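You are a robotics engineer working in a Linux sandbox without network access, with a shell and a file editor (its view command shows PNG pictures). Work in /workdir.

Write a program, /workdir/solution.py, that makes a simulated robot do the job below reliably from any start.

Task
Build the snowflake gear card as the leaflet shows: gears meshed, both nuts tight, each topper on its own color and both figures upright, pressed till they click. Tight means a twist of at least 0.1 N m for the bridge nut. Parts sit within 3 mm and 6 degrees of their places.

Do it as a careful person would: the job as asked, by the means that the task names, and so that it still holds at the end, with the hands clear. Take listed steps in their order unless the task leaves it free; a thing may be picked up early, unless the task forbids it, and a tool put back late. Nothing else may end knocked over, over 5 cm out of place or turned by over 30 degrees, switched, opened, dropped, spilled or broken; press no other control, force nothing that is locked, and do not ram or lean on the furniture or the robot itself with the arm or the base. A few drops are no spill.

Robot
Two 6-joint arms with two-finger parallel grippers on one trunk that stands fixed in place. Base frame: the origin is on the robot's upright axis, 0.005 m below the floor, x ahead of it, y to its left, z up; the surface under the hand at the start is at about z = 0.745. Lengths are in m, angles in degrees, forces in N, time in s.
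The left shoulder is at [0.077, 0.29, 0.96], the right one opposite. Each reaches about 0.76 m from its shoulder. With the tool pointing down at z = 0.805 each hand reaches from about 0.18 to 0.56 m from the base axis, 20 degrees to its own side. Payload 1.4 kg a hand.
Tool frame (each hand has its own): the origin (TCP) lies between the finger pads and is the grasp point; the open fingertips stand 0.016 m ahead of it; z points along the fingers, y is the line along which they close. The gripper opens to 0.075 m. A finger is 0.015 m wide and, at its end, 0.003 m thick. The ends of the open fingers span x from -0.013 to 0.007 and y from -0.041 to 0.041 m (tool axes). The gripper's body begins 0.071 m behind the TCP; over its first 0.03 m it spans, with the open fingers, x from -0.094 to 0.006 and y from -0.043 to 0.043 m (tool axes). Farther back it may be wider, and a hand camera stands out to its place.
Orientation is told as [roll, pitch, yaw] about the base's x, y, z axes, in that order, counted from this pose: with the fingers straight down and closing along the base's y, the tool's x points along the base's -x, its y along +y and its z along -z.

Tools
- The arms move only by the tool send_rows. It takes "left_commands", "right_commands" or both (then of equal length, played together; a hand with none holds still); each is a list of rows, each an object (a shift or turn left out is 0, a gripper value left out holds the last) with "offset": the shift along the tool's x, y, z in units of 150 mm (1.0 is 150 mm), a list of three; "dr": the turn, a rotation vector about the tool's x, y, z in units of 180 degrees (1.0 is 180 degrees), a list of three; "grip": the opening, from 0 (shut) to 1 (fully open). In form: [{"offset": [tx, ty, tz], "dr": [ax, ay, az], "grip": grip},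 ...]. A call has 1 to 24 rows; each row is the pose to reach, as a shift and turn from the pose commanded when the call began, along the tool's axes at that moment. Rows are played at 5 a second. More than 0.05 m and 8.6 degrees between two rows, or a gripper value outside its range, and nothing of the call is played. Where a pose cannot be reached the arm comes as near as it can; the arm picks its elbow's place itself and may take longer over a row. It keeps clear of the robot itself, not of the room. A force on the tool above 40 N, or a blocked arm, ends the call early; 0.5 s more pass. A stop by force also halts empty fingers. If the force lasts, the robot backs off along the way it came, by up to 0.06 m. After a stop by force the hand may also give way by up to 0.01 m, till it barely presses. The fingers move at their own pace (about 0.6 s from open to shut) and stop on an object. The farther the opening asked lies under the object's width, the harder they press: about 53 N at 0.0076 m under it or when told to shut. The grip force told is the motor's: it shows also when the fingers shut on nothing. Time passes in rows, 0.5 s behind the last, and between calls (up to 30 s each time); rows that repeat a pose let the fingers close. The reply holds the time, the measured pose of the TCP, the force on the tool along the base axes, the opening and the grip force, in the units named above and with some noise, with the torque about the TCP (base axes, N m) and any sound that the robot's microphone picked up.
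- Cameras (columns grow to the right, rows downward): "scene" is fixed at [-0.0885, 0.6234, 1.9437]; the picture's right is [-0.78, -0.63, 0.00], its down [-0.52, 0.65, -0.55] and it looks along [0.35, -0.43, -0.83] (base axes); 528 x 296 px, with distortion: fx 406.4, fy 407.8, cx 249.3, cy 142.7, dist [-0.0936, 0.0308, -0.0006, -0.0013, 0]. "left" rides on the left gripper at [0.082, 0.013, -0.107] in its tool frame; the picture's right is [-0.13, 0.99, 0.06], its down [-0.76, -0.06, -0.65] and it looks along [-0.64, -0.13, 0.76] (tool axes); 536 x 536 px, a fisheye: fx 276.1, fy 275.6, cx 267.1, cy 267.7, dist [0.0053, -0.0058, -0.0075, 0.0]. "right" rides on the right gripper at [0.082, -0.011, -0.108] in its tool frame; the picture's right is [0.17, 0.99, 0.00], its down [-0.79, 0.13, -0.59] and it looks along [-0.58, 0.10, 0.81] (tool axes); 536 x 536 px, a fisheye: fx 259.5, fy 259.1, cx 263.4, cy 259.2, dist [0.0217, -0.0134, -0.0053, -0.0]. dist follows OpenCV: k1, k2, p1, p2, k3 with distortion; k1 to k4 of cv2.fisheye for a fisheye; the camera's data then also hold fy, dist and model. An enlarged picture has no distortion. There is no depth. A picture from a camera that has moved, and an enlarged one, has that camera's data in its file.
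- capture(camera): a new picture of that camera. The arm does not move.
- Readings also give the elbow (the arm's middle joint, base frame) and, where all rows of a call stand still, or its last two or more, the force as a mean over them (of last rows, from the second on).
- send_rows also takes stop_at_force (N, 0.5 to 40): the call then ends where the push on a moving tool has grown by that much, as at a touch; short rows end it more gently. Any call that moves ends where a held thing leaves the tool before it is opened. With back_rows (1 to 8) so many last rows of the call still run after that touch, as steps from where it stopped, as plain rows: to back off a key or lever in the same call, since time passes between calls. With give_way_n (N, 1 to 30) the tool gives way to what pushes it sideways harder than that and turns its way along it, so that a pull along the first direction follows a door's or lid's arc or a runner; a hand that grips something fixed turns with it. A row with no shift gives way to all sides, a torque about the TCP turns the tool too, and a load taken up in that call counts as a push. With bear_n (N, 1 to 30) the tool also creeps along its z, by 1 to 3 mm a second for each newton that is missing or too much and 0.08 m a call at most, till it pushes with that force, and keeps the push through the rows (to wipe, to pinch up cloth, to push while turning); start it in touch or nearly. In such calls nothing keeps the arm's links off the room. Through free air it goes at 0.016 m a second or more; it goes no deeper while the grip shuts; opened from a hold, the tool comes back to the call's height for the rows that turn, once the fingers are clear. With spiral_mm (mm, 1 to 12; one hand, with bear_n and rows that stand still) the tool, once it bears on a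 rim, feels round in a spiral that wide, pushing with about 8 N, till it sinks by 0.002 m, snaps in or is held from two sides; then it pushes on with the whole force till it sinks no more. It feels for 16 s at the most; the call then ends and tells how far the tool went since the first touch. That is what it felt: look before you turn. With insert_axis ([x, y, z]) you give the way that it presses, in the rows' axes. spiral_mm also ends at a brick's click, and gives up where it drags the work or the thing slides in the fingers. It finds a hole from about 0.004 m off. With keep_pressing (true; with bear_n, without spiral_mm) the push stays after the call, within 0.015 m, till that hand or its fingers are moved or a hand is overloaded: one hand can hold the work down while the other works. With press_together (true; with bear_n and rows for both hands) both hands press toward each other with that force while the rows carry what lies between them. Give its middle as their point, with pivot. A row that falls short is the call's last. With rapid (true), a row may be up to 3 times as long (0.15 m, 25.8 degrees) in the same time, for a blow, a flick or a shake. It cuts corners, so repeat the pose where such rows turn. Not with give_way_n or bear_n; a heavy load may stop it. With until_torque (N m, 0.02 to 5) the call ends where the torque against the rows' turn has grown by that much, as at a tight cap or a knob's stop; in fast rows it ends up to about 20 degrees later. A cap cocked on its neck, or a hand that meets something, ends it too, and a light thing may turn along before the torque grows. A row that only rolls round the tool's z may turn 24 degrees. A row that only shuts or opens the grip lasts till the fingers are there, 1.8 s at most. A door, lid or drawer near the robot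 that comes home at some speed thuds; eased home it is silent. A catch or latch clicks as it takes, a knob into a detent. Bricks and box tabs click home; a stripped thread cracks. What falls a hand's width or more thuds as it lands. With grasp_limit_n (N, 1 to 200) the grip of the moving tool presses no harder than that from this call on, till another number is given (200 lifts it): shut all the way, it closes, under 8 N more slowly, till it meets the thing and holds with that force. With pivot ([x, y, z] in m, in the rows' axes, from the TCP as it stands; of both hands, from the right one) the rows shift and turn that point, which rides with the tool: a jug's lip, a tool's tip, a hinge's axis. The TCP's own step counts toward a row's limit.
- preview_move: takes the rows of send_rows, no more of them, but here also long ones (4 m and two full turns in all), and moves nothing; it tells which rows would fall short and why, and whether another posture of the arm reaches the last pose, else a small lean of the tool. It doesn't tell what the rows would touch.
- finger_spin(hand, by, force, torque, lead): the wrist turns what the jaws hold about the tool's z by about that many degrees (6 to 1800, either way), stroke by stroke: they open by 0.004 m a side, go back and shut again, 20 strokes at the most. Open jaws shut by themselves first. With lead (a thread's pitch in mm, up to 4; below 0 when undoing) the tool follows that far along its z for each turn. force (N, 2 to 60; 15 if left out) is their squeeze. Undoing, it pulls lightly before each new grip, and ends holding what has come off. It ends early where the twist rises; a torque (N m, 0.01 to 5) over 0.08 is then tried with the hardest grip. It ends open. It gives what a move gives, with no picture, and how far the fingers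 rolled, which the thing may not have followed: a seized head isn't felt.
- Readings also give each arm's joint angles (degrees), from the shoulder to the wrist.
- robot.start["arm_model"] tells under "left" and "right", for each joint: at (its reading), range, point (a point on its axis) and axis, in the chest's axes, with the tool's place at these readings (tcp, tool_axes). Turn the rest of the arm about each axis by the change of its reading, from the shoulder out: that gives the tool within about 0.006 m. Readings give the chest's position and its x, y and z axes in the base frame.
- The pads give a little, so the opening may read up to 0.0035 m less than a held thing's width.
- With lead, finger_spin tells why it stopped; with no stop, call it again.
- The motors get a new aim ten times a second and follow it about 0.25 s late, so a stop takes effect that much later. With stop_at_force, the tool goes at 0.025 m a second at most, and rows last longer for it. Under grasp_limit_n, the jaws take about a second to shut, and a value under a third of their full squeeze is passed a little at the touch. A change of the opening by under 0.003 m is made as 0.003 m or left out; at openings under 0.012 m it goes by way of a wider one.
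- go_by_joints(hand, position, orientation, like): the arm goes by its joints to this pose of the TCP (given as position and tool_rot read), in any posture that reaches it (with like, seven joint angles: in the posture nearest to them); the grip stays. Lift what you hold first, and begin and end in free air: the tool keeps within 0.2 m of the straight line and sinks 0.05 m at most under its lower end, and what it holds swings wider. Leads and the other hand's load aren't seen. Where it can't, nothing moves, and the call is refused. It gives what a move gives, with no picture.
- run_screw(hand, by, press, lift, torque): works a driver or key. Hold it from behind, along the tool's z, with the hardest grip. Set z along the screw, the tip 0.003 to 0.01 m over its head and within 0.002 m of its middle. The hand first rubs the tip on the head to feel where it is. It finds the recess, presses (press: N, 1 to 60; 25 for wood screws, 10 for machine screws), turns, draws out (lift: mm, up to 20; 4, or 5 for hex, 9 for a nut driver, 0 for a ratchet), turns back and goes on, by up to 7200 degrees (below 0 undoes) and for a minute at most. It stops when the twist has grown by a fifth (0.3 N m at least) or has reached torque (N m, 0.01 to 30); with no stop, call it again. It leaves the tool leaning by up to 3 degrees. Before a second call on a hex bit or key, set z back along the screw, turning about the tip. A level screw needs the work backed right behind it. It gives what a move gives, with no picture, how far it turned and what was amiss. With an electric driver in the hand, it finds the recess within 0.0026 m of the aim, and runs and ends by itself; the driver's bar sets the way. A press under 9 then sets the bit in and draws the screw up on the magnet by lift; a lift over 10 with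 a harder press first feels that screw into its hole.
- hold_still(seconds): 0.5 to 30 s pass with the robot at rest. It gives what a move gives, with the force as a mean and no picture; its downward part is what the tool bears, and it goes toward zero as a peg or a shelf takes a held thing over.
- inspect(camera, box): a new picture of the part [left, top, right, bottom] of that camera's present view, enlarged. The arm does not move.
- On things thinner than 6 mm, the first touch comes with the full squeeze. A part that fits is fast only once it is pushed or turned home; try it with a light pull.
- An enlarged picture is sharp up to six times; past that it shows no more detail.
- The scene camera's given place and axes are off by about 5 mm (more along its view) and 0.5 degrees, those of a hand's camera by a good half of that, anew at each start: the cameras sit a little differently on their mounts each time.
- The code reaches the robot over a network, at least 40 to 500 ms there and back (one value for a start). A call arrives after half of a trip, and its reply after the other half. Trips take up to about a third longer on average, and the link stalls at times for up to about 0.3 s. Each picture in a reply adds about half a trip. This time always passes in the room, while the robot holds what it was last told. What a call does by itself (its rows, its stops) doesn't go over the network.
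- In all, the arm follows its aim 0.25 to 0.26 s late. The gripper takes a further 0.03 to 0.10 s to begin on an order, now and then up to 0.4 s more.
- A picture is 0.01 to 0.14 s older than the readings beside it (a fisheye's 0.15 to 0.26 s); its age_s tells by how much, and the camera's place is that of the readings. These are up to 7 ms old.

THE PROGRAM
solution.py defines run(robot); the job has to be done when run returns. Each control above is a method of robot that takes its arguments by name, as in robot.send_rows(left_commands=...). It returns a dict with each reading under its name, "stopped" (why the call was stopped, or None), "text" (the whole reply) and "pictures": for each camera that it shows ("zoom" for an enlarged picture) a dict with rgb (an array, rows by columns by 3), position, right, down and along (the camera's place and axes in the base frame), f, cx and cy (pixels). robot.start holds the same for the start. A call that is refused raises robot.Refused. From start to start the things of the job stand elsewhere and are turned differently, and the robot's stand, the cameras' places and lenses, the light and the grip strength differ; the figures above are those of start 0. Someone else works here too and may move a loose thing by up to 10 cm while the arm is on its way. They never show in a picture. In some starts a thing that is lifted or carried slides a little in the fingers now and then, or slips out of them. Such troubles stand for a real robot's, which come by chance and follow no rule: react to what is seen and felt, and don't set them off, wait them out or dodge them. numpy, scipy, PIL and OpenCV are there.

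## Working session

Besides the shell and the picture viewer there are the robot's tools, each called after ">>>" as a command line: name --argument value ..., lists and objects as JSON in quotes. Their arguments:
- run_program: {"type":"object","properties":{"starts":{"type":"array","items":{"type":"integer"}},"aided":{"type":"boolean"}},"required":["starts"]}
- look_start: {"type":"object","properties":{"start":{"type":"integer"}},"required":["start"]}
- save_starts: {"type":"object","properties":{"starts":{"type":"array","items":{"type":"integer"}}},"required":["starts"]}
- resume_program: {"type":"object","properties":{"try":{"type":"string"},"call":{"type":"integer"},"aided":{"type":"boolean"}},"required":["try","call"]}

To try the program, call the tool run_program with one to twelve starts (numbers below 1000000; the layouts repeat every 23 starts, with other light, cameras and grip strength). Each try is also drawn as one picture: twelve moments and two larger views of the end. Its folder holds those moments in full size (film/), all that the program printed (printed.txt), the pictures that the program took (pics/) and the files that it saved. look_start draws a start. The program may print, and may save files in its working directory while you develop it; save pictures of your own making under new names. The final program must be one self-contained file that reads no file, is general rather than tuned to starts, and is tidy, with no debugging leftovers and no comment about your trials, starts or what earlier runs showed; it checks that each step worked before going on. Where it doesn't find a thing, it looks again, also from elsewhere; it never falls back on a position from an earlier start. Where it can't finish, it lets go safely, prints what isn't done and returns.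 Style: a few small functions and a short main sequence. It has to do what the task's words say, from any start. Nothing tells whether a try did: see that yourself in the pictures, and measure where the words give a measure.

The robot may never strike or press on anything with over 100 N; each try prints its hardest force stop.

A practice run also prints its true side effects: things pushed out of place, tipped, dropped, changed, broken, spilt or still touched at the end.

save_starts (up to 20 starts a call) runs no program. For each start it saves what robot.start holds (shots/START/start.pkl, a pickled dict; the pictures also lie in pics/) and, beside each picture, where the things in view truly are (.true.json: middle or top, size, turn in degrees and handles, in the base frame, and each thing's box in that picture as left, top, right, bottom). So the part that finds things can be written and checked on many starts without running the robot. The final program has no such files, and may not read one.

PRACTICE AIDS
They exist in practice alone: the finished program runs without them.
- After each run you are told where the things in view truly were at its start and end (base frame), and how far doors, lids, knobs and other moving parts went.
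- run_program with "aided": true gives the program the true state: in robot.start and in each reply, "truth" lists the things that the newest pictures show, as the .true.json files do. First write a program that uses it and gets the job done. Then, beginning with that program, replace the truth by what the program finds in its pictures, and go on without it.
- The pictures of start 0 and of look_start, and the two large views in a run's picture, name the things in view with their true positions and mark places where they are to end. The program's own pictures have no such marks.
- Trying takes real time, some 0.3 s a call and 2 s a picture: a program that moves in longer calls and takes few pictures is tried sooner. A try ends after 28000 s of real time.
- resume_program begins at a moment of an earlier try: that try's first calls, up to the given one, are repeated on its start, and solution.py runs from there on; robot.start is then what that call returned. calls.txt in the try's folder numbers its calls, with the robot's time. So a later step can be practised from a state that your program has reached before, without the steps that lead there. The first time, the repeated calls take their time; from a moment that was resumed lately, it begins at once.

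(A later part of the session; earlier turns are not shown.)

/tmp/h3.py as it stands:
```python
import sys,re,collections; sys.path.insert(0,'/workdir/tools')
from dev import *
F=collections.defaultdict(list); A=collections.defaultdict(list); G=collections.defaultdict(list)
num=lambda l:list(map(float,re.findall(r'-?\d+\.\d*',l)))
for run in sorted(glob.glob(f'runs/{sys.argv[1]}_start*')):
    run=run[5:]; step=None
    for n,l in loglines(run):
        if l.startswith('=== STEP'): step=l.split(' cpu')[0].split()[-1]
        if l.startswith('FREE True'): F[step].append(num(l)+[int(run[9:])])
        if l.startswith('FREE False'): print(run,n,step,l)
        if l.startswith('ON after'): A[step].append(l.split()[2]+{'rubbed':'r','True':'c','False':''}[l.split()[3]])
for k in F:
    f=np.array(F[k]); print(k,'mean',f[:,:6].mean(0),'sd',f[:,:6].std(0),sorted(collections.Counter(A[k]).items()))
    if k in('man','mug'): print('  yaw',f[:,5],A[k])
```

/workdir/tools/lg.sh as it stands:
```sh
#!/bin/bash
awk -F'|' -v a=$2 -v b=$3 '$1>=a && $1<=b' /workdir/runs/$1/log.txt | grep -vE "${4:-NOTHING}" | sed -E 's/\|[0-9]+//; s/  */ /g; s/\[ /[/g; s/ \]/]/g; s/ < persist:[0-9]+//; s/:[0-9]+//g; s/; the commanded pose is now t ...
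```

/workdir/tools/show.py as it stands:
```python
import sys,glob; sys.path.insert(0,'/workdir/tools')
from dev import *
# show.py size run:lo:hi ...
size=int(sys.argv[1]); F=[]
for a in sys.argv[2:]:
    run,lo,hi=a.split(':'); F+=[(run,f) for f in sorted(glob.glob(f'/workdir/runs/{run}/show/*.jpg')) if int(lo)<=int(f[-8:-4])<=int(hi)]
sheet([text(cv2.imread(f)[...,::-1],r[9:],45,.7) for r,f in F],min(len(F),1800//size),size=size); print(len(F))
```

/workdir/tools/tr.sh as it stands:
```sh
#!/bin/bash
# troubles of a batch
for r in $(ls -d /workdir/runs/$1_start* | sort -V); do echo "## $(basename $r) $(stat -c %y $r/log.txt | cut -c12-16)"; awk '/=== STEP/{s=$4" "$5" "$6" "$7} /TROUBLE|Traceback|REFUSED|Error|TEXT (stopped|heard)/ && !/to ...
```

>>> run_program --starts '[13,14,15,16,17,18,19,20,21,22,11,30]' --aided false

```text
start 13: the program ran to its end; ended at 1720 s after 904 calls; force stops 1, the hardest at 40 N; side effects: none; picture: runs/034_start13/film.png
truly, at the start (base frame, m): red gear middle [0.487, 0.348, 0.745], turned 170.0 degrees; green gear middle [0.349, 0.311, 0.751], turned -67.0 degrees; yellow gear middle [0.496, 0.257, 0.751], turned 177.0 degrees; blue gear middle [0.601, 0.273, 0.751], turned 103.0 degrees; pink gear middle [0.266, 0.231, 0.751], turned 120.0 degrees; teal gear middle [0.47, 0.175, 0.751], turned -175.0 degrees; steel spacer middle [0.398, 0.298, 0.744], turned 11.0 degrees; steel spacer middle [0.287, -0.22, 0.744], turned -141.0 degrees; white bridge strip middle [0.331, -0.054, 0.75], turned -85.0 degrees; red snowflake topper middle [0.274, -0.326, 0.75], turned 16.0 degrees; green snowflake topper middle [0.56, -0.34, 0.744], turned -10.0 degrees; yellow snowflake topper middle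 [0.507, -0.341, 0.744], turned 62.0 degrees; blue snowflake topper middle [0.555, -0.252, 0.744], turned 156.0 degrees; pink snowflake topper middle [0.577, -0.137, 0.744], turned 46.0 degrees; teal snowflake topper middle [0.371, -0.311, 0.744], turned -145.0 degrees; bridge nut middle [0.385, -0.381, 0.738], turned 121.0 degrees
truly, at the end (base frame, m): green gear middle [0.506, 0.041, 0.757], turned -46.0 degrees; blue gear middle [0.507, -0.034, 0.757], turned 51.0 degrees; teal gear middle [0.508, -0.108, 0.757], turned 149.0 degrees; white bridge strip middle [0.515, -0.018, 0.759], turned -89.0 degrees; red snowflake topper middle [0.522, 0.076, 0.777], turned 131.0 degrees; green snowflake topper middle [0.506, 0.041, 0.771], turned 56.0 degrees; yellow snowflake topper middle [0.523, 0.005, 0.771], turned 91.0 degrees; blue snowflake topper middle [0.507, -0.034, 0.771], turned 176.0 degrees; pink snowflake topper middle [0.525, -0.073, 0.771], turned 76.0 degrees; teal snowflake topper middle [0.509, -0.109, 0.771], turned -158.0 degrees; bridge nut middle [0.518, -0.152, 0.768], turned 158.0 degrees; bridge nut middle [0.512, 0.118, 0.768], turned 1.0 degrees; gingerbread figure middle [0.264, -0.119, 0.747], turned 94.0 degrees; cocoa mug figure middle [0.318, 0.157, 0.743], turned 9.0 degrees
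Stopped: the gingerbread man is nowhere to be seen. Not done: gingerbread man, mug.

start 14: the program ran to its end; ended at 1471 s after 894 calls; force stops 0; side effects: none; picture: runs/034_start14/film.png
truly, at the start (base frame, m): red gear middle [0.39, 0.48, 0.754], turned -20.0 degrees; green gear middle [0.299, 0.45, 0.754], turned 175.0 degrees; yellow gear middle [0.547, 0.288, 0.754], turned 28.0 degrees; blue gear middle [0.465, 0.462, 0.754], turned 73.0 degrees; pink gear middle [0.242, 0.173, 0.754], turned 170.0 degrees; teal gear middle [0.406, 0.387, 0.754], turned -23.0 degrees; steel spacer middle [0.365, 0.077, 0.748], turned -66.0 degrees; steel spacer middle [0.342, 0.182, 0.748], turned 20.0 degrees; white bridge strip middle [0.294, -0.16, 0.744], turned -102.0 degrees; red snowflake topper middle [0.258, 0.063, 0.753], turned 125.0 degrees; green snowflake topper middle [0.536, 0.183, 0.748], turned -38.0 degrees; yellow snowflake topper middle [0.517, -0.058, 0.748], turned -124.0 degrees; blue snowflake topper middle [0.55, -0.175, 0.748], turned -131.0 degrees; pink snowflake topper middle [0.384, -0.205, 0.748], turned 165.0 degrees; bridge nut middle [0.239, 0.097, 0.748], turned -112.0 degrees; bridge nut middle [0.416, -0.058, 0.748], turned -73.0 degrees
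truly, at the end (base frame, m): green gear middle [0.455, 0.2, 0.76], turned 83.0 degrees; yellow gear middle [0.473, 0.168, 0.76], turned -101.0 degrees; blue gear middle [0.46, 0.132, 0.76], turned 34.0 degrees; pink gear middle [0.477, 0.098, 0.76], turned -169.0 degrees; teal gear middle [0.464, 0.065, 0.76], turned -111.0 degrees; steel spacer middle [0.475, 0.026, 0.754], turned -76.0 degrees; white bridge strip middle [0.466, 0.148, 0.762], turned -86.0 degrees; red snowflake topper middle [0.468, 0.233, 0.778], turned -136.0 degrees; green snowflake topper middle [0.455, 0.2, 0.773], turned 19.0 degrees; yellow snowflake topper middle [0.473, 0.168, 0.773], turned -101.0 degrees; pink snowflake topper middle [0.478, 0.098, 0.773], turned 179.0 degrees; teal snowflake topper middle [0.465, 0.065, 0.773], turned -136.0 degrees; bridge nut middle [0.458, 0.27, 0.769], turned -93.0 degrees; bridge nut middle [0.475, 0.026, 0.769], turned -96.0 degrees; gingerbread figure middle [0.397, 0.225, 0.753], turned -85.0 degrees; cocoa mug figure middle [0.409, 0.062, 0.753], turned -86.0 degrees
The card is built.

start 15: the program ran to its end; ended at 1622 s after 825 calls; force stops 0; side effects: none; picture: runs/034_start15/film.png
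truly, at the start (base frame, m): red gear middle [0.452, 0.228, 0.765], turned -159.0 degrees; green gear middle [0.476, 0.263, 0.765], turned -39.0 degrees; yellow gear middle [0.564, 0.311, 0.759], turned 13.0 degrees; blue gear middle [0.649, 0.207, 0.765], turned 38.0 degrees; pink gear middle [0.643, 0.005, 0.765], turned -147.0 degrees; teal gear middle [0.398, 0.194, 0.765], turned 65.0 degrees; steel spacer middle [0.628, 0.308, 0.753], turned 125.0 degrees; steel spacer middle [0.354, -0.273, 0.759], turned -102.0 degrees; white bridge strip middle [0.384, 0.005, 0.762], turned 83.0 degrees; red snowflake topper middle [0.36, -0.207, 0.764], turned 173.0 degrees; green snowflake topper middle [0.621, -0.146, 0.758], turned -120.0 degrees; yellow snowflake topper middle [0.612, -0.275, 0.758], turned -132.0 degrees; blue snowflake topper middle [0.344, -0.357, 0.758], turned -109.0 degrees; pink snowflake topper middle [0.633, -0.063, 0.758], turned -48.0 degrees; teal snowflake topper middle [0.556, -0.357, 0.758], turned 86.0 degrees; bridge nut middle [0.475, -0.312, 0.759], turned 11.0 degrees
truly, at the end (base frame, m): red gear middle [0.569, 0.03, 0.771], turned -159.0 degrees; green gear middle [0.55, -0.001, 0.771], turned -55.0 degrees; yellow gear middle [0.563, -0.036, 0.771], turned -17.0 degrees; blue gear middle [0.544, -0.07, 0.771], turned 5.0 degrees; pink gear middle [0.557, -0.108, 0.771], turned -95.0 degrees; teal gear middle [0.538, -0.139, 0.771], turned 48.0 degrees; steel spacer middle [0.564, 0.069, 0.764], turned 101.0 degrees; steel spacer middle [0.542, -0.18, 0.764], turned -144.0 degrees; white bridge strip middle [0.553, -0.055, 0.772], turned -95.0 degrees; red snowflake topper middle [0.569, 0.03, 0.789], turned 165.0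 degrees; green snowflake topper middle [0.55, 0.0, 0.783], turned -80.0 degrees; yellow snowflake topper middle [0.563, -0.036, 0.783], turned -90.0 degrees; blue snowflake topper middle [0.544, -0.07, 0.783], turned -15.0 degrees; pink snowflake topper middle [0.557, -0.107, 0.783], turned -50.0 degrees; teal snowflake topper middle [0.538, -0.139, 0.783], turned 105.0 degrees; bridge nut middle [0.542, -0.18, 0.78], turned -32.0 degrees
The card is built.

start 16: the program ran to its end; ended at 1574 s after 865 calls; force stops 0; side effects: none; picture: runs/034_start16/film.png
truly, at the start (base frame, m): red gear middle [0.313, 0.264, 0.746], turned 25.0 degrees; green gear middle [0.416, 0.19, 0.749], turned -41.0 degrees; yellow gear middle [0.526, 0.337, 0.743], turned 19.0 degrees; blue gear middle [0.664, 0.312, 0.746], turned 17.0 degrees; pink gear middle [0.606, 0.15, 0.749], turned 68.0 degrees; teal gear middle [0.425, 0.258, 0.749], turned -29.0 degrees; steel spacer middle [0.349, 0.295, 0.743], turned -1.0 degrees; steel spacer middle [0.514, -0.237, 0.743], turned 78.0 degrees; white bridge strip middle [0.387, -0.031, 0.748], turned 91.0 degrees; red snowflake topper middle [0.338, -0.245, 0.748], turned -16.0 degrees; green snowflake topper middle [0.573, -0.338, 0.742], turned -103.0 degrees; yellow snowflake topper middle [0.623, -0.167, 0.742], turned 42.0 degrees; blue snowflake topper middle [0.655, -0.331, 0.742], turned 97.0 degrees; pink snowflake topper middle [0.328, -0.207, 0.737], turned 75.0 degrees; teal snowflake topper middle [0.718, -0.268, 0.737], turned 87.0 degrees; bridge nut middle [0.434, 0.012, 0.743], turned 178.0 degrees
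truly, at the end (base frame, m): red gear middle [0.555, 0.052, 0.754], turned 75.0 degrees; green gear middle [0.54, 0.02, 0.754], turned -47.0 degrees; yellow gear middle [0.556, -0.012, 0.754], turned -43.0 degrees; blue gear middle [0.542, -0.046, 0.754], turned -11.0 degrees; pink gear middle [0.557, -0.08, 0.754], turned 52.0 degrees; teal gear middle [0.543, -0.112, 0.754], turned -66.0 degrees; white bridge strip middle [0.549, -0.031, 0.756], turned -89.0 degrees; red snowflake topper middle [0.555, 0.051, 0.772], turned -24.0 degrees; green snowflake topper middle [0.54, 0.02, 0.766], turned -24.0 degrees; yellow snowflake topper middle [0.556, -0.012, 0.766], turned 76.0 degrees; blue snowflake topper middle [0.542, -0.046, 0.766], turned 126.0 degrees; pink snowflake topper middle [0.557, -0.08, 0.766], turned 31.0 degrees; teal snowflake topper middle [0.543, -0.112, 0.766], turned 111.0 degrees; bridge nut middle [0.547, 0.088, 0.763], turned -154.0 degrees; bridge nut middle [0.551, -0.15, 0.763], turned -10.0 degrees; gingerbread figure middle [0.485, 0.047, 0.748], turned -89.0 degrees
The card is built.

start 17: the program ran to its end; ended at 1835 s after 1080 calls; force stops 0; side effects: none; picture: runs/034_start17/film.png
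truly, at the start (base frame, m): red gear middle [0.619, 0.291, 0.752], turned 162.0 degrees; green gear middle [0.609, 0.063, 0.752], turned 6.0 degrees; yellow gear middle [0.341, 0.208, 0.752], turned 161.0 degrees; blue gear middle [0.475, 0.125, 0.752], turned 174.0 degrees; pink gear middle [0.588, 0.225, 0.752], turned -77.0 degrees; teal gear middle [0.343, 0.1, 0.752], turned -33.0 degrees; steel spacer middle [0.274, -0.037, 0.74], turned 106.0 degrees; steel spacer middle [0.475, -0.406, 0.746], turned -119.0 degrees; white bridge strip middle [0.322, -0.324, 0.748], turned -100.0 degrees; red snowflake topper middle [0.331, -0.052, 0.751], turned 152.0 degrees; green snowflake topper middle [0.497, -0.319, 0.746], turned 49.0 degrees; yellow snowflake topper middle [0.635, -0.385, 0.74], turned -6.0 degrees; blue snowflake topper middle [0.418, -0.389, 0.746], turned 7.0 degrees; pink snowflake topper middle [0.542, -0.308, 0.746], turned 130.0 degrees; teal snowflake topper middle [0.593, -0.288, 0.746], turned 2.0 degrees; bridge nut middle [0.402, 0.026, 0.746], turned 137.0 degrees
truly, at the end (base frame, m): green gear middle [0.517, -0.01, 0.758], turned -9.0 degrees; yellow gear middle [0.532, -0.045, 0.758], turned 163.0 degrees; blue gear middle [0.513, -0.08, 0.758], turned 146.0 degrees; pink gear middle [0.527, -0.118, 0.758], turned -120.0 degrees; teal gear middle [0.509, -0.15, 0.758], turned -71.0 degrees; steel spacer middle [0.515, -0.192, 0.752], turned -104.0 degrees; white bridge strip middle [0.523, -0.064, 0.76], turned -93.0 degrees; red snowflake topper middle [0.536, 0.022, 0.777], turned 126.0 degrees; green snowflake topper middle [0.517, -0.01, 0.771], turned 111.0 degrees; yellow snowflake topper middle [0.532, -0.045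, 0.771], turned 32.0 degrees; blue snowflake topper middle [0.513, -0.08, 0.771], turned 47.0 degrees; pink snowflake topper middle [0.527, -0.118, 0.771], turned 152.0 degrees; teal snowflake topper middle [0.509, -0.15, 0.771], turned 17.0 degrees; bridge nut middle [0.53, 0.062, 0.768], turned -30.0 degrees; bridge nut middle [0.515, -0.192, 0.768], turned 112.0 degrees; gingerbread figure middle [0.461, 0.024, 0.752], turned -93.0 degrees
The card is built.

start 18: the program ran to its end; ended at 1613 s after 907 calls; force stops 0; side effects: none; picture: runs/034_start18/film.png
truly, at the start (base frame, m): red gear middle [0.315, 0.445, 0.757], turned 156.0 degrees; green gear middle [0.39, 0.462, 0.757], turned -93.0 degrees; yellow gear middle [0.48, 0.335, 0.757], turned -38.0 degrees; blue gear middle [0.546, 0.43, 0.757], turned -83.0 degrees; pink gear middle [0.566, 0.252, 0.757], turned 6.0 degrees; teal gear middle [0.273, 0.373, 0.757], turned 52.0 degrees; steel spacer middle [0.396, 0.378, 0.75], turned 110.0 degrees; steel spacer middle [0.261, -0.235, 0.744], turned 4.0 degrees; white bridge strip middle [0.311, 0.083, 0.755], turned -97.0 degrees; red snowflake topper middle [0.282, -0.162, 0.755], turned -120.0 degrees; green snowflake topper middle [0.566, -0.116, 0.75], turned -170.0 degrees; yellow snowflake topper middle [0.58, -0.142, 0.75], turned -68.0 degrees; blue snowflake topper middle [0.492, -0.191, 0.75], turned -137.0 degrees; pink snowflake topper middle [0.39, -0.189, 0.75], turned -138.0 degrees; teal snowflake topper middle [0.574, 0.068, 0.75], turned -160.0 degrees; bridge nut middle [0.257, -0.031, 0.75], turned -145.0 degrees
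truly, at the end (base frame, m): green gear middle [0.475, 0.189, 0.763], turned -154.0 degrees; blue gear middle [0.475, 0.115, 0.763], turned -111.0 degrees; pink gear middle [0.492, 0.075, 0.763], turned -34.0 degrees; teal gear middle [0.475, 0.04, 0.763], turned -42.0 degrees; steel spacer middle [0.484, -0.003, 0.756], turned -39.0 degrees; white bridge strip middle [0.484, 0.132, 0.765], turned -90.0 degrees; red snowflake topper middle [0.491, 0.224, 0.783], turned -35.0 degrees; green snowflake topper middle [0.475, 0.189, 0.777], turned -164.0 degrees; yellow snowflake topper middle [0.492, 0.153, 0.777], turned 15.0 degrees; blue snowflake topper middle [0.475, 0.115, 0.777], turned -120.0 degrees; pink snowflake topper middle [0.492, 0.075, 0.777], turned -125.0 degrees; teal snowflake topper middle [0.475, 0.04, 0.777], turned -170.0 degrees; bridge nut middle [0.483, 0.266, 0.773], turned -174.0 degrees; bridge nut middle [0.484, -0.003, 0.773], turned 67.0 degrees; gingerbread figure middle [0.413, 0.221, 0.756], turned -90.0 degrees; cocoa mug figure middle [0.413, 0.041, 0.756], turned -90.0 degrees
The card is built.

start 19: the program ran to its end; ended at 1742 s after 943 calls; force stops 0; side effects: none; picture: runs/034_start19/film.png
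truly, at the start (base frame, m): red gear middle [0.331, -0.012, 0.75], turned -49.0 degrees; green gear middle [0.507, 0.154, 0.75], turned 128.0 degrees; yellow gear middle [0.551, 0.276, 0.75], turned 59.0 degrees; blue gear middle [0.647, 0.261, 0.75], turned 74.0 degrees; pink gear middle [0.642, -0.014, 0.75], turned -39.0 degrees; teal gear middle [0.346, 0.215, 0.75], turned -78.0 degrees; steel spacer middle [0.441, -0.126, 0.744], turned -104.0 degrees; steel spacer middle [0.339, -0.268, 0.744], turned 160.0 degrees; white bridge strip middle [0.395, -0.067, 0.749], turned 85.0 degrees; red snowflake topper middle [0.335, 0.04, 0.749], turned 114.0 degrees; green snowflake topper middle [0.629, -0.082, 0.744], turned 140.0 degrees; yellow snowflake topper middle [0.643, -0.19, 0.744], turned -107.0 degrees; blue snowflake topper middle [0.54, -0.232, 0.744], turned -93.0 degrees; pink snowflake topper middle [0.625, -0.345, 0.744], turned 145.0 degrees; teal snowflake topper middle [0.612, -0.285, 0.744], turned -74.0 degrees; bridge nut middle [0.442, -0.253, 0.744], turned -18.0 degrees
truly, at the end (base frame, m): green gear middle [0.554, -0.015, 0.756], turned 117.0 degrees; blue gear middle [0.549, -0.084, 0.756], turned 45.0 degrees; pink gear middle [0.562, -0.122, 0.756], turned -93.0 degrees; teal gear middle [0.543, -0.152, 0.756], turned -119.0 degrees; white bridge strip middle [0.558, -0.068, 0.758], turned -94.0 degrees; red snowflake topper middle [0.573, 0.017, 0.774], turned 76.0 degrees; green snowflake topper middle [0.554, -0.015, 0.769], turned 110.0 degrees; yellow snowflake topper middle [0.567, -0.05, 0.769], turned -90.0 degrees; blue snowflake topper middle [0.549, -0.084, 0.769], turned -130.0 degrees; pink snowflake topper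 middle [0.562, -0.121, 0.769], turned 170.0 degrees; teal snowflake topper middle [0.543, -0.152, 0.769], turned -54.0 degrees; bridge nut middle [0.568, 0.055, 0.766], turned 49.0 degrees; bridge nut middle [0.548, -0.193, 0.766], turned 119.0 degrees; gingerbread figure middle [0.5, 0.019, 0.749], turned -94.0 degrees; cocoa mug figure middle [0.487, -0.147, 0.749], turned -95.0 degrees
The card is built.

start 20: the program ran to its end; ended at 1560 s after 908 calls; force stops 0; side effects: none; picture: runs/034_start20/film.png
truly, at the start (base frame, m): red gear middle [0.289, 0.225, 0.761], turned 83.0 degrees; green gear middle [0.612, 0.357, 0.764], turned 60.0 degrees; yellow gear middle [0.495, 0.447, 0.764], turned -11.0 degrees; blue gear middle [0.428, 0.343, 0.764], turned -100.0 degrees; pink gear middle [0.63, 0.191, 0.764], turned -22.0 degrees; teal gear middle [0.423, 0.43, 0.764], turned -97.0 degrees; steel spacer middle [0.34, 0.346, 0.758], turned -106.0 degrees; steel spacer middle [0.534, -0.184, 0.758], turned 159.0 degrees; white bridge strip middle [0.403, 0.105, 0.763], turned -90.0 degrees; red snowflake topper middle [0.469, -0.197, 0.763], turned -64.0 degrees; green snowflake topper middle [0.574, -0.215, 0.757], turned -12.0 degrees; yellow snowflake topper middle [0.648, -0.113, 0.757], turned -175.0 degrees; blue snowflake topper middle [0.632, -0.053, 0.757], turned 102.0 degrees; pink snowflake topper middle [0.319, 0.035, 0.757], turned -131.0 degrees; teal snowflake topper middle [0.694, -0.207, 0.752], turned 37.0 degrees; bridge nut middle [0.324, -0.201, 0.758], turned -75.0 degrees
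truly, at the end (base frame, m): red gear middle [0.546, 0.207, 0.771], turned 141.0 degrees; green gear middle [0.531, 0.172, 0.771], turned 39.0 degrees; yellow gear middle [0.549, 0.137, 0.771], turned -72.0 degrees; blue gear middle [0.534, 0.099, 0.771], turned -148.0 degrees; pink gear middle [0.553, 0.06, 0.771], turned -60.0 degrees; teal gear middle [0.537, 0.025, 0.771], turned -161.0 degrees; steel spacer middle [0.536, 0.248, 0.764], turned -159.0 degrees; steel spacer middle [0.547, -0.018, 0.764], turned 174.0 degrees; white bridge strip middle [0.541, 0.115, 0.772], turned -88.0 degrees; red snowflake topper middle [0.546, 0.207, 0.79], turned 18.0 degrees; green snowflake topper middle [0.531, 0.172, 0.784], turned 52.0 degrees; yellow snowflake topper middle [0.549, 0.137, 0.784], turned -153.0 degrees; blue snowflake topper middle [0.534, 0.099, 0.784], turned 107.0 degrees; pink snowflake topper middle [0.552, 0.061, 0.784], turned -83.0 degrees; teal snowflake topper middle [0.537, 0.025, 0.784], turned 63.0 degrees; bridge nut middle [0.547, -0.017, 0.781], turned -109.0 degrees
The card is built.

start 21: the program ran to its end; ended at 1427 s after 820 calls; force stops 0; side effects: none; picture: runs/034_start21/film.png
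truly, at the start (base frame, m): red gear middle [0.541, 0.402, 0.756], turned 175.0 degrees; green gear middle [0.524, 0.262, 0.762], turned 87.0 degrees; yellow gear middle [0.619, 0.133, 0.762], turned -159.0 degrees; blue gear middle [0.477, 0.199, 0.762], turned 116.0 degrees; pink gear middle [0.324, 0.22, 0.762], turned 6.0 degrees; teal gear middle [0.319, 0.297, 0.762], turned 38.0 degrees; steel spacer middle [0.304, 0.163, 0.755], turned -37.0 degrees; steel spacer middle [0.431, -0.294, 0.755], turned -179.0 degrees; white bridge strip middle [0.363, -0.001, 0.761], turned 96.0 degrees; red snowflake topper middle [0.375, -0.371, 0.755], turned -33.0 degrees; green snowflake topper middle [0.583, -0.313, 0.755], turned 91.0 degrees; yellow snowflake topper middle [0.584, -0.225, 0.755], turned 172.0 degrees; blue snowflake topper middle [0.498, -0.286, 0.755], turned -174.0 degrees; pink snowflake topper middle [0.624, -0.268, 0.755], turned -126.0 degrees; teal snowflake topper middle [0.611, 0.021, 0.755], turned -97.0 degrees; bridge nut middle [0.418, -0.178, 0.755], turned -176.0 degrees
truly, at the end (base frame, m): green gear middle [0.524, 0.056, 0.768], turned 59.0 degrees; yellow gear middle [0.541, 0.023, 0.768], turned 167.0 degrees; blue gear middle [0.526, -0.013, 0.768], turned 91.0 degrees; teal gear middle [0.528, -0.082, 0.768], turned 55.0 degrees; white bridge strip middle [0.533, 0.003, 0.769], turned -88.0 degrees; red snowflake topper middle [0.539, 0.09, 0.786], turned 41.0 degrees; green snowflake topper middle [0.524, 0.056, 0.781], turned 146.0 degrees; yellow snowflake topper middle [0.541, 0.023, 0.781], turned -159.0 degrees; blue snowflake topper middle [0.526, -0.013, 0.781], turned -149.0 degrees; pink snowflake topper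 middle [0.542, -0.05, 0.781], turned -104.0 degrees; teal snowflake topper middle [0.527, -0.082, 0.781], turned -119.0 degrees; bridge nut middle [0.53, 0.128, 0.777], turned -30.0 degrees; bridge nut middle [0.537, -0.123, 0.777], turned -155.0 degrees; gingerbread figure middle [0.466, 0.085, 0.761], turned -88.0 degrees; cocoa mug figure middle [0.47, -0.083, 0.761], turned -89.0 degrees
The card is built.

start 22: the program ran to its end; ended at 1547 s after 824 calls; force stops 0; side effects: none; picture: runs/034_start22/film.png
truly, at the start (base frame, m): red gear middle [0.389, 0.241, 0.756], turned -144.0 degrees; green gear middle [0.411, 0.138, 0.756], turned -157.0 degrees; yellow gear middle [0.239, 0.127, 0.756], turned -3.0 degrees; blue gear middle [0.633, 0.183, 0.75], turned 91.0 degrees; pink gear middle [0.532, 0.103, 0.756], turned 130.0 degrees; teal gear middle [0.345, 0.124, 0.756], turned 141.0 degrees; steel spacer middle [0.331, 0.167, 0.749], turned -99.0 degrees; steel spacer middle [0.342, -0.391, 0.749], turned -59.0 degrees; white bridge strip middle [0.258, -0.067, 0.755], turned 87.0 degrees; red snowflake topper middle [0.224, -0.271, 0.755], turned -65.0 degrees; green snowflake topper middle [0.425, -0.41, 0.749], turned 101.0 degrees; yellow snowflake topper middle [0.24, -0.352, 0.749], turned -103.0 degrees; blue snowflake topper middle [0.428, -0.35, 0.749], turned 117.0 degrees; pink snowflake topper middle [0.51, -0.179, 0.749], turned 43.0 degrees; teal snowflake topper middle [0.494, -0.244, 0.749], turned -90.0 degrees; bridge nut middle [0.261, -0.293, 0.749], turned 43.0 degrees
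truly, at the end (base frame, m): green gear middle [0.434, -0.024, 0.762], turned -179.0 degrees; yellow gear middle [0.448, -0.06, 0.762], turned -139.0 degrees; blue gear middle [0.428, -0.095, 0.762], turned 45.0 degrees; pink gear middle [0.442, -0.134, 0.762], turned 100.0 degrees; teal gear middle [0.423, -0.167, 0.762], turned 121.0 degrees; white bridge strip middle [0.438, -0.08, 0.764], turned -94.0 degrees; red snowflake topper middle [0.453, 0.009, 0.781], turned 26.0 degrees; green snowflake topper middle [0.434, -0.024, 0.775], turned 166.0 degrees; yellow snowflake topper middle [0.448, -0.06, 0.775], turned -64.0 degrees; blue snowflake topper middle [0.428, -0.095, 0.775], turned 130.0 degrees; pink snowflake topper middle [0.442, -0.134, 0.775], turned -29.0 degrees; teal snowflake topper middle [0.423, -0.167, 0.775], turned -80.0 degrees; bridge nut middle [0.428, -0.209, 0.772], turned 117.0 degrees; bridge nut middle [0.448, 0.049, 0.772], turned -64.0 degrees; gingerbread figure middle [0.377, 0.012, 0.755], turned -94.0 degrees; cocoa mug figure middle [0.364, -0.161, 0.755], turned -95.0 degrees
The card is built.

start 11: the program ran to its end; ended at 1831 s after 900 calls; force stops 0; side effects: none; picture: runs/034_start11/film.png
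truly, at the start (base frame, m): red gear middle [0.444, 0.279, 0.767], turned -111.0 degrees; green gear middle [0.581, 0.319, 0.767], turned 105.0 degrees; yellow gear middle [0.321, 0.36, 0.767], turned 142.0 degrees; blue gear middle [0.452, 0.342, 0.767], turned 165.0 degrees; pink gear middle [0.519, 0.219, 0.767], turned 37.0 degrees; teal gear middle [0.364, 0.26, 0.767], turned -111.0 degrees; steel spacer middle [0.23, 0.223, 0.761], turned -177.0 degrees; steel spacer middle [0.185, -0.221, 0.761], turned -146.0 degrees; white bridge strip middle [0.219, -0.039, 0.767], turned 81.0 degrees; red snowflake topper middle [0.315, -0.03, 0.766], turned -19.0 degrees; green snowflake topper middle [0.348, -0.221, 0.761], turned -4.0 degrees; yellow snowflake topper middle [0.507, -0.201, 0.761], turned 120.0 degrees; blue snowflake topper middle [0.506, -0.248, 0.761], turned 56.0 degrees; pink snowflake topper middle [0.441, -0.275, 0.761], turned 16.0 degrees; teal snowflake topper middle [0.503, -0.082, 0.761], turned -19.0 degrees; bridge nut middle [0.457, -0.332, 0.755], turned 37.0 degrees
truly, at the end (base frame, m): red gear middle [0.455, 0.124, 0.773], turned -131.0 degrees; green gear middle [0.435, 0.095, 0.773], turned 71.0 degrees; yellow gear middle [0.446, 0.06, 0.773], turned 7.0 degrees; blue gear middle [0.425, 0.028, 0.773], turned 121.0 degrees; pink gear middle [0.436, -0.01, 0.773], turned -15.0 degrees; teal gear middle [0.415, -0.039, 0.773], turned -147.0 degrees; steel spacer middle [0.417, -0.079, 0.767], turned 131.0 degrees; white bridge strip middle [0.435, 0.041, 0.774], turned -99.0 degrees; red snowflake topper middle [0.455, 0.124, 0.791], turned 22.0 degrees; green snowflake topper middle [0.435, 0.094, 0.785], turned 17.0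 degrees; yellow snowflake topper middle [0.446, 0.06, 0.785], turned 167.0 degrees; blue snowflake topper middle [0.425, 0.028, 0.785], turned 152.0 degrees; pink snowflake topper middle [0.436, -0.01, 0.785], turned 47.0 degrees; teal snowflake topper middle [0.416, -0.039, 0.785], turned -28.0 degrees; bridge nut middle [0.417, -0.079, 0.782], turned -137.0 degrees; bridge nut middle [0.453, 0.162, 0.782], turned -173.0 degrees
The card is built.

start 30: the program ran to its end; ended at 1682 s after 978 calls; force stops 0; side effects: none; picture: runs/034_start30/film.png
truly, at the start (base frame, m): red gear middle [0.616, 0.434, 0.761], turned 149.0 degrees; green gear middle [0.436, 0.25, 0.763], turned 4.0 degrees; yellow gear middle [0.311, 0.091, 0.763], turned -174.0 degrees; blue gear middle [0.703, 0.369, 0.758], turned 138.0 degrees; pink gear middle [0.514, 0.278, 0.763], turned -72.0 degrees; teal gear middle [0.484, 0.383, 0.763], turned 116.0 degrees; steel spacer middle [0.287, 0.417, 0.751], turned -123.0 degrees; steel spacer middle [0.302, -0.166, 0.757], turned -147.0 degrees; white bridge strip middle [0.402, -0.228, 0.761], turned -3.0 degrees; red snowflake topper middle [0.384, 0.047, 0.762], turned -33.0 degrees; green snowflake topper middle [0.592, -0.085, 0.757], turned 31.0 degrees; yellow snowflake topper middle [0.343, -0.114, 0.757], turned 76.0 degrees; blue snowflake topper middle [0.528, -0.276, 0.757], turned 141.0 degrees; pink snowflake topper middle [0.58, -0.173, 0.757], turned 62.0 degrees; teal snowflake topper middle [0.605, 0.033, 0.757], turned 137.0 degrees; bridge nut middle [0.396, 0.097, 0.757], turned 139.0 degrees
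truly, at the end (base frame, m): green gear middle [0.516, 0.117, 0.769], turned -6.0 degrees; yellow gear middle [0.53, 0.081, 0.769], turned -141.0 degrees; blue gear middle [0.513, 0.045, 0.769], turned 90.0 degrees; pink gear middle [0.527, 0.006, 0.769], turned -121.0 degrees; teal gear middle [0.51, -0.026, 0.769], turned 76.0 degrees; steel spacer middle [0.516, -0.068, 0.763], turned -177.0 degrees; white bridge strip middle [0.522, 0.061, 0.771], turned -92.0 degrees; red snowflake topper middle [0.533, 0.15, 0.788], turned 33.0 degrees; green snowflake topper middle [0.516, 0.117, 0.783], turned -8.0 degrees; yellow snowflake topper middle [0.53, 0.081, 0.783], turned 128.0 degrees; blue snowflake topper middle [0.513, 0.045, 0.783], turned 163.0 degrees; pink snowflake topper middle [0.527, 0.006, 0.783], turned 82.0 degrees; teal snowflake topper middle [0.51, -0.026, 0.783], turned 128.0 degrees; bridge nut middle [0.527, 0.189, 0.779], turned 80.0 degrees; bridge nut middle [0.516, -0.068, 0.779], turned -23.0 degrees; gingerbread figure middle [0.458, 0.149, 0.762], turned -92.0 degrees
The card is built.
```

```bash
cd /workdir; rm -rf runs/*/pics; N=14 W=190 tools/tr.sh 034; python /tmp/h3.py 034 | cut -c1-200
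```

```text
## 034_start11 23:54
## 034_start13 23:38
[19 gingerbread man] 722|1386 TEXT stopped in row 1 (right hand): the force on the tool passed its limit at 40 N (the readings are from after the stop)
[19 gingerbread man] 725|1388 TROUBLE 0 take < fetch < fit_part the fingers missed the part
[19 gingerbread man] 739|1423 TROUBLE 1 sight < examine < clear_the_way < fit_part the part is not where it was
## 034_start14 23:51
## 034_start15 23:44
## 034_start16 23:50
## 034_start17 23:53
[20 mug cpu 96] 879|1467 TROUBLE 0 look < slide_on < fit_part the part is not in the hand as it should be
[20 mug cpu 96] 926|1553 TROUBLE 1 look < slide_on < fit_part the part is not in the hand as it should be
[20 mug cpu 96] 983|1657 TROUBLE 2 look < slide_on < fit_part the part is not in the hand as it should be
[20 mug cpu 96] 1032|1747 TROUBLE 3 look < slide_on < fit_part the part is not in the hand as it should be
## 034_start18 23:52
## 034_start19 23:55
[19 gingerbread man] 845|1526 TROUBLE 0 sight < take < relay < clear_the_way < fit_part the part is not where it was
## 034_start20 23:41
[3 blue gear] 176|326 TROUBLE 0 sight < take < fetch < fit_part < fit_gear the part is not where it was
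[8 bridge strip] 320|582 TROUBLE 0 take < fetch < fit_part the fingers missed the part
## 034_start21 23:38
## 034_start22 23:42
## 034_start30 23:54
[17 green topper] 790|1331 TROUBLE 0 sight < take < fetch < fit_part the part is not where it was
gear mean [ 0.07  0.14  0.24  0.02 -0.09 -0.05] sd [0.28 0.26 0.12 0.08 0.07 0.17] [('0', 59), ('0r', 1), ('1', 7), ('2', 2), ('3', 2), ('4', 1)]
spacer mean [ 0.08  0.2   0.5  -0.08 -0.1  -0.05] sd [0.3  0.28 0.2  0.23 0.12 0.21] [('0', 11), ('1', 4), ('1r', 1), ('2', 5), ('4', 2), ('5', 1)]
strip mean [ 0.17  0.12 -0.12 -0.15  0.1  -0.04] sd [0.35 0.41 0.55 0.26 0.26 0.09] [('0', 4), ('0r', 4), ('1', 1), ('2', 1), ('2r', 1), ('3r', 1)]
nut mean [ 0.05  0.23  6.22 -0.04 -0.   -0.15] sd [0.29 0.31 1.06 0.28 0.2  0.33] [('0', 11), ('0r', 10), ('1', 1), ('1r', 2)]
topper mean [0.19 0.22 0.07 0.02 0.07 0.03] sd [0.35 0.3  0.14 0.16 0.18 0.16] [('0', 62), ('0r', 6), ('1', 4)]
man mean [-0.02  0.08  0.05 -0.06 -0.24 -0.02] sd [0.17 0.21 0.25 0.12 0.09 0.16] [('0', 6), ('0r', 1), ('1', 4)]
  yaw [ 0.19 -0.01  0.13 -0.11 -0.08 -0.23 -0.05 -0.03  0.12  0.15 -0.33] ['0', '0', '1', '1', '0', '0', '0', '1', '0', '1', '0r']
mug mean [ 0.57 -0.21  0.21  0.03  0.04 -0.  ] sd [0.79 0.61 0.38 0.18 0.12 0.18] [('0', 7), ('0r', 2), ('1r', 1), ('4', 1)]
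  yaw [-0.2  -0.09  0.23  0.23  0.08 -0.05  0.1  -0.02  0.21 -0.23 -0.31] ['1r', '0', '0', '4', '0', '0', '0', '0', '0', '0r', '0r']
```

View /workdir/runs/034_start13/film.png

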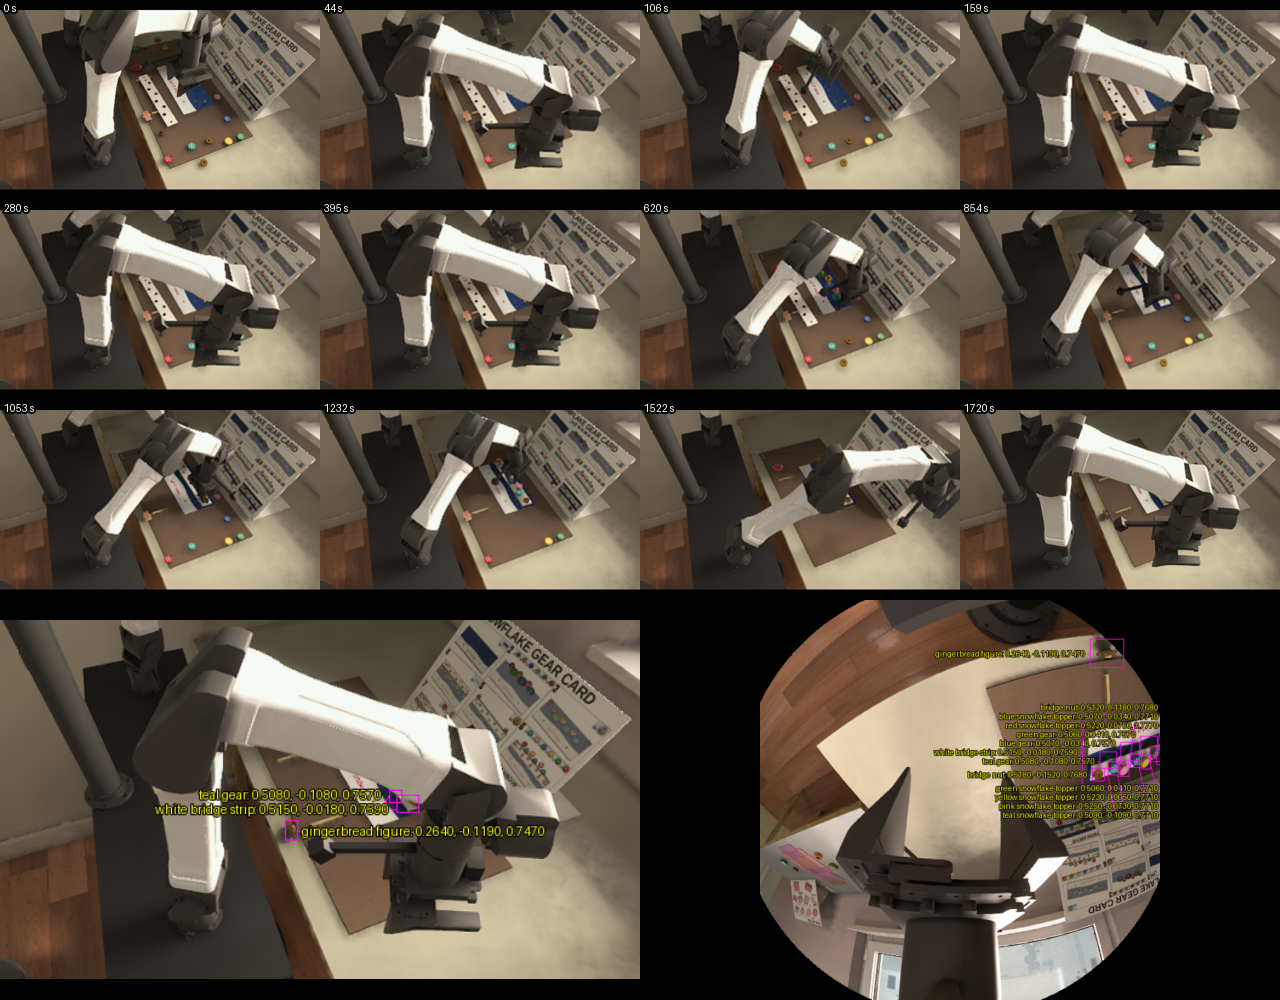

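```bash
cd /workdir && tools/lg.sh 034_start13 708 742; tools/lg.sh 034_start17 825 885 "press|card"; python tools/show.py 360 034_start13:708:742 034_start17:832:880
```

```text
709 track 0.75 6 [-0.2 -0.42 -0.82] [0.11 -0. -0.21] tilt 0.3
710 card 0.99 1 [0.18 -0.16 -0.02] tilt 0.4
710 FREE True [0.71 -0.72 -0.1] [-0.15 -0.1 0.04]
711 === STEP 19 gingerbread man cpu 89
713 track 0.89 6 [0.42 1.5 1.3] [0.15 0.1 -0.17] tilt 0.1
713 WAY gingerbread man 5.8 inf
713 PICK gingerbread man None 5.8 right lean 25 roll 0 [268.71 -123.2 744.67]
715 track 0.90 6 [-0.13 0.16 0.33] [0.12 -0. 0.25] tilt 0.2
717 lower 17 [-0.22 -0.7 2.18] bias [0. 0. 0.]
719 lower 17 [-1.16 -1. -1.86] bias [0.13 0.42 -1.31]
721 lower 17 [-0.8 -0.61 -1.26] bias [0.83 1.02 -0.19]
722 TEXT stops so far: 1, the hardest at 40 N
722 TEXT stopped in row 1 (right hand): the force on the tool passed its limit at 40 N (the readings are from after the stop)
723 TEXT stops so far: 1, the hardest at 40 N
724 TEXT stops so far: 1, the hardest at 40 N
725 TEXT stops so far: 1, the hardest at 40 N
725 gripped 10.2 of 32.4 [1.35 7.32 6.94]
725 TROUBLE 0 take < fetch < fit_part the fingers missed the part
726 TEXT stops so far: 1, the hardest at 40 N
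727 TEXT stops so far: 1, the hardest at 40 N
728 TEXT stops so far: 1, the hardest at 40 N
729 TEXT stops so far: 1, the hardest at 40 N
730 TEXT stops so far: 1, the hardest at 40 N
731 TEXT stops so far: 1, the hardest at 40 N
732 TEXT stops so far: 1, the hardest at 40 N
733 TEXT stops so far: 1, the hardest at 40 N
734 card 0.95 1 [-1.42 7.39 2.84] tilt 0.4
735 TEXT stops so far: 1, the hardest at 40 N
736 TEXT stops so far: 1, the hardest at 40 N
737 track 0.13 6 [-0.88 -0.38 0.75] [-0.05 0.38 1.57] tilt 0.3
738 TEXT stops so far: 1, the hardest at 40 N
739 TROUBLE 1 sight < examine < clear_the_way < fit_part the part is not where it was
740 TEXT stops so far: 1, the hardest at 40 N
741 TEXT stops so far: 1, the hardest at 40 N
742 TEXT stops so far: 1, the hardest at 40 N
825 lower 16 [-1.2 -0.02 -1.04] bias [0. 0. 0.]
826 gripped 28.6 of 30.6 [-1.01 -0.03 -1.04]
828 track 0.80 8 [-1.37 0.97 0.44] [0.07 -0.4 -0.03] tilt 0.7
828 seen [267.01 -127.78 26.76] [0.79 -0.67 79.78]
828 carry 1.0
832 track 0.86 6 [-0.09 -0.04 0.07] [0.01 -0.33 -0.02] tilt 0.2
832 seen [1.32 1.23 26.07] [0.06 -0.05 -0.05]
835 track 0.87 6 [-0.09 -0.02 0.17] [-0.01 -0.1 -0.] tilt 0.3
835 seen [-0.26 1.4 11.42] [0.13 -0.06 -0.1]
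836 at [0.47 0.19 1.32] -0.03
837 TEXT heard: snap
838 ON after 0 False
840 track 0.85 6 [0.05 0.25 0.06] [0.07 -0.26 -0.06] tilt 0.1
841 FREE True [-0.45 0.44 -0.23] [0.08 -0.28 -0.08]
842 === STEP 20 mug cpu 96
846 track 0.98 6 [1.75 -0.31 0.75] [-0.13 0.34 -0.01] tilt 0.4
846 WAY mug 8.1 inf
846 PICK mug None 8.1 left lean 40 roll 0 [394.64 266.37 744.79]
848 track 0.98 6 [0.98 -0.69 0.02] [0.06 0.33 -0.] tilt 0.6
850 lower 16 [-0.79 0.17 -1.44] bias [0. 0. 0.]
852 lower 16 [-0.58 0.49 -0.59] bias [0.47 -0.1 0.86]
853 gripped 38.9 of 42.3 [-0.56 0.49 -1.06]
855 track 0.97 6 [1.19 -2.61 0.15] [-0.35 0.93 -8.21] tilt 1.8
855 seen [-402.45 -80.64 21.93] [0.96 1.65 -83.78]
855 carry 6.0
859 track 0.95 6 [0.69 0.05 -0.24] [0.06 -0. 0.01] tilt 0.2
859 seen [-3.17 5.55 23.06] [0.42 0.69 0.76]
862 track 0.86 6 [0.6 -0.02 -0.2] [0.12 0.1 0.11] tilt 0.3
862 seen [-1.44 2.69 12.62] [0.33 0.42 0.25]
863 at [0.08 0.14 2.34] 0.0
870 at [0.97 -0.89 -2.29] -0.03
879 track 0.28 6 [0.31 0.25 0.15] [3.03 2.32 2.18] tilt 2.8
879 TROUBLE 0 look < slide_on < fit_part the part is not in the hand as it should be
880 carry 0.2
882 track 0.29 6 [-0.51 0.73 0.19] [6.19 -0.8 4.21] tilt 6.0
883 lower 25 [-0.97 0.35 -2.58] bias [-0. -0. -2.]
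885 track 0.97 6 [2.74 -0.14 2.11] [0.48 0.48 3.09] tilt 0.5
13
```

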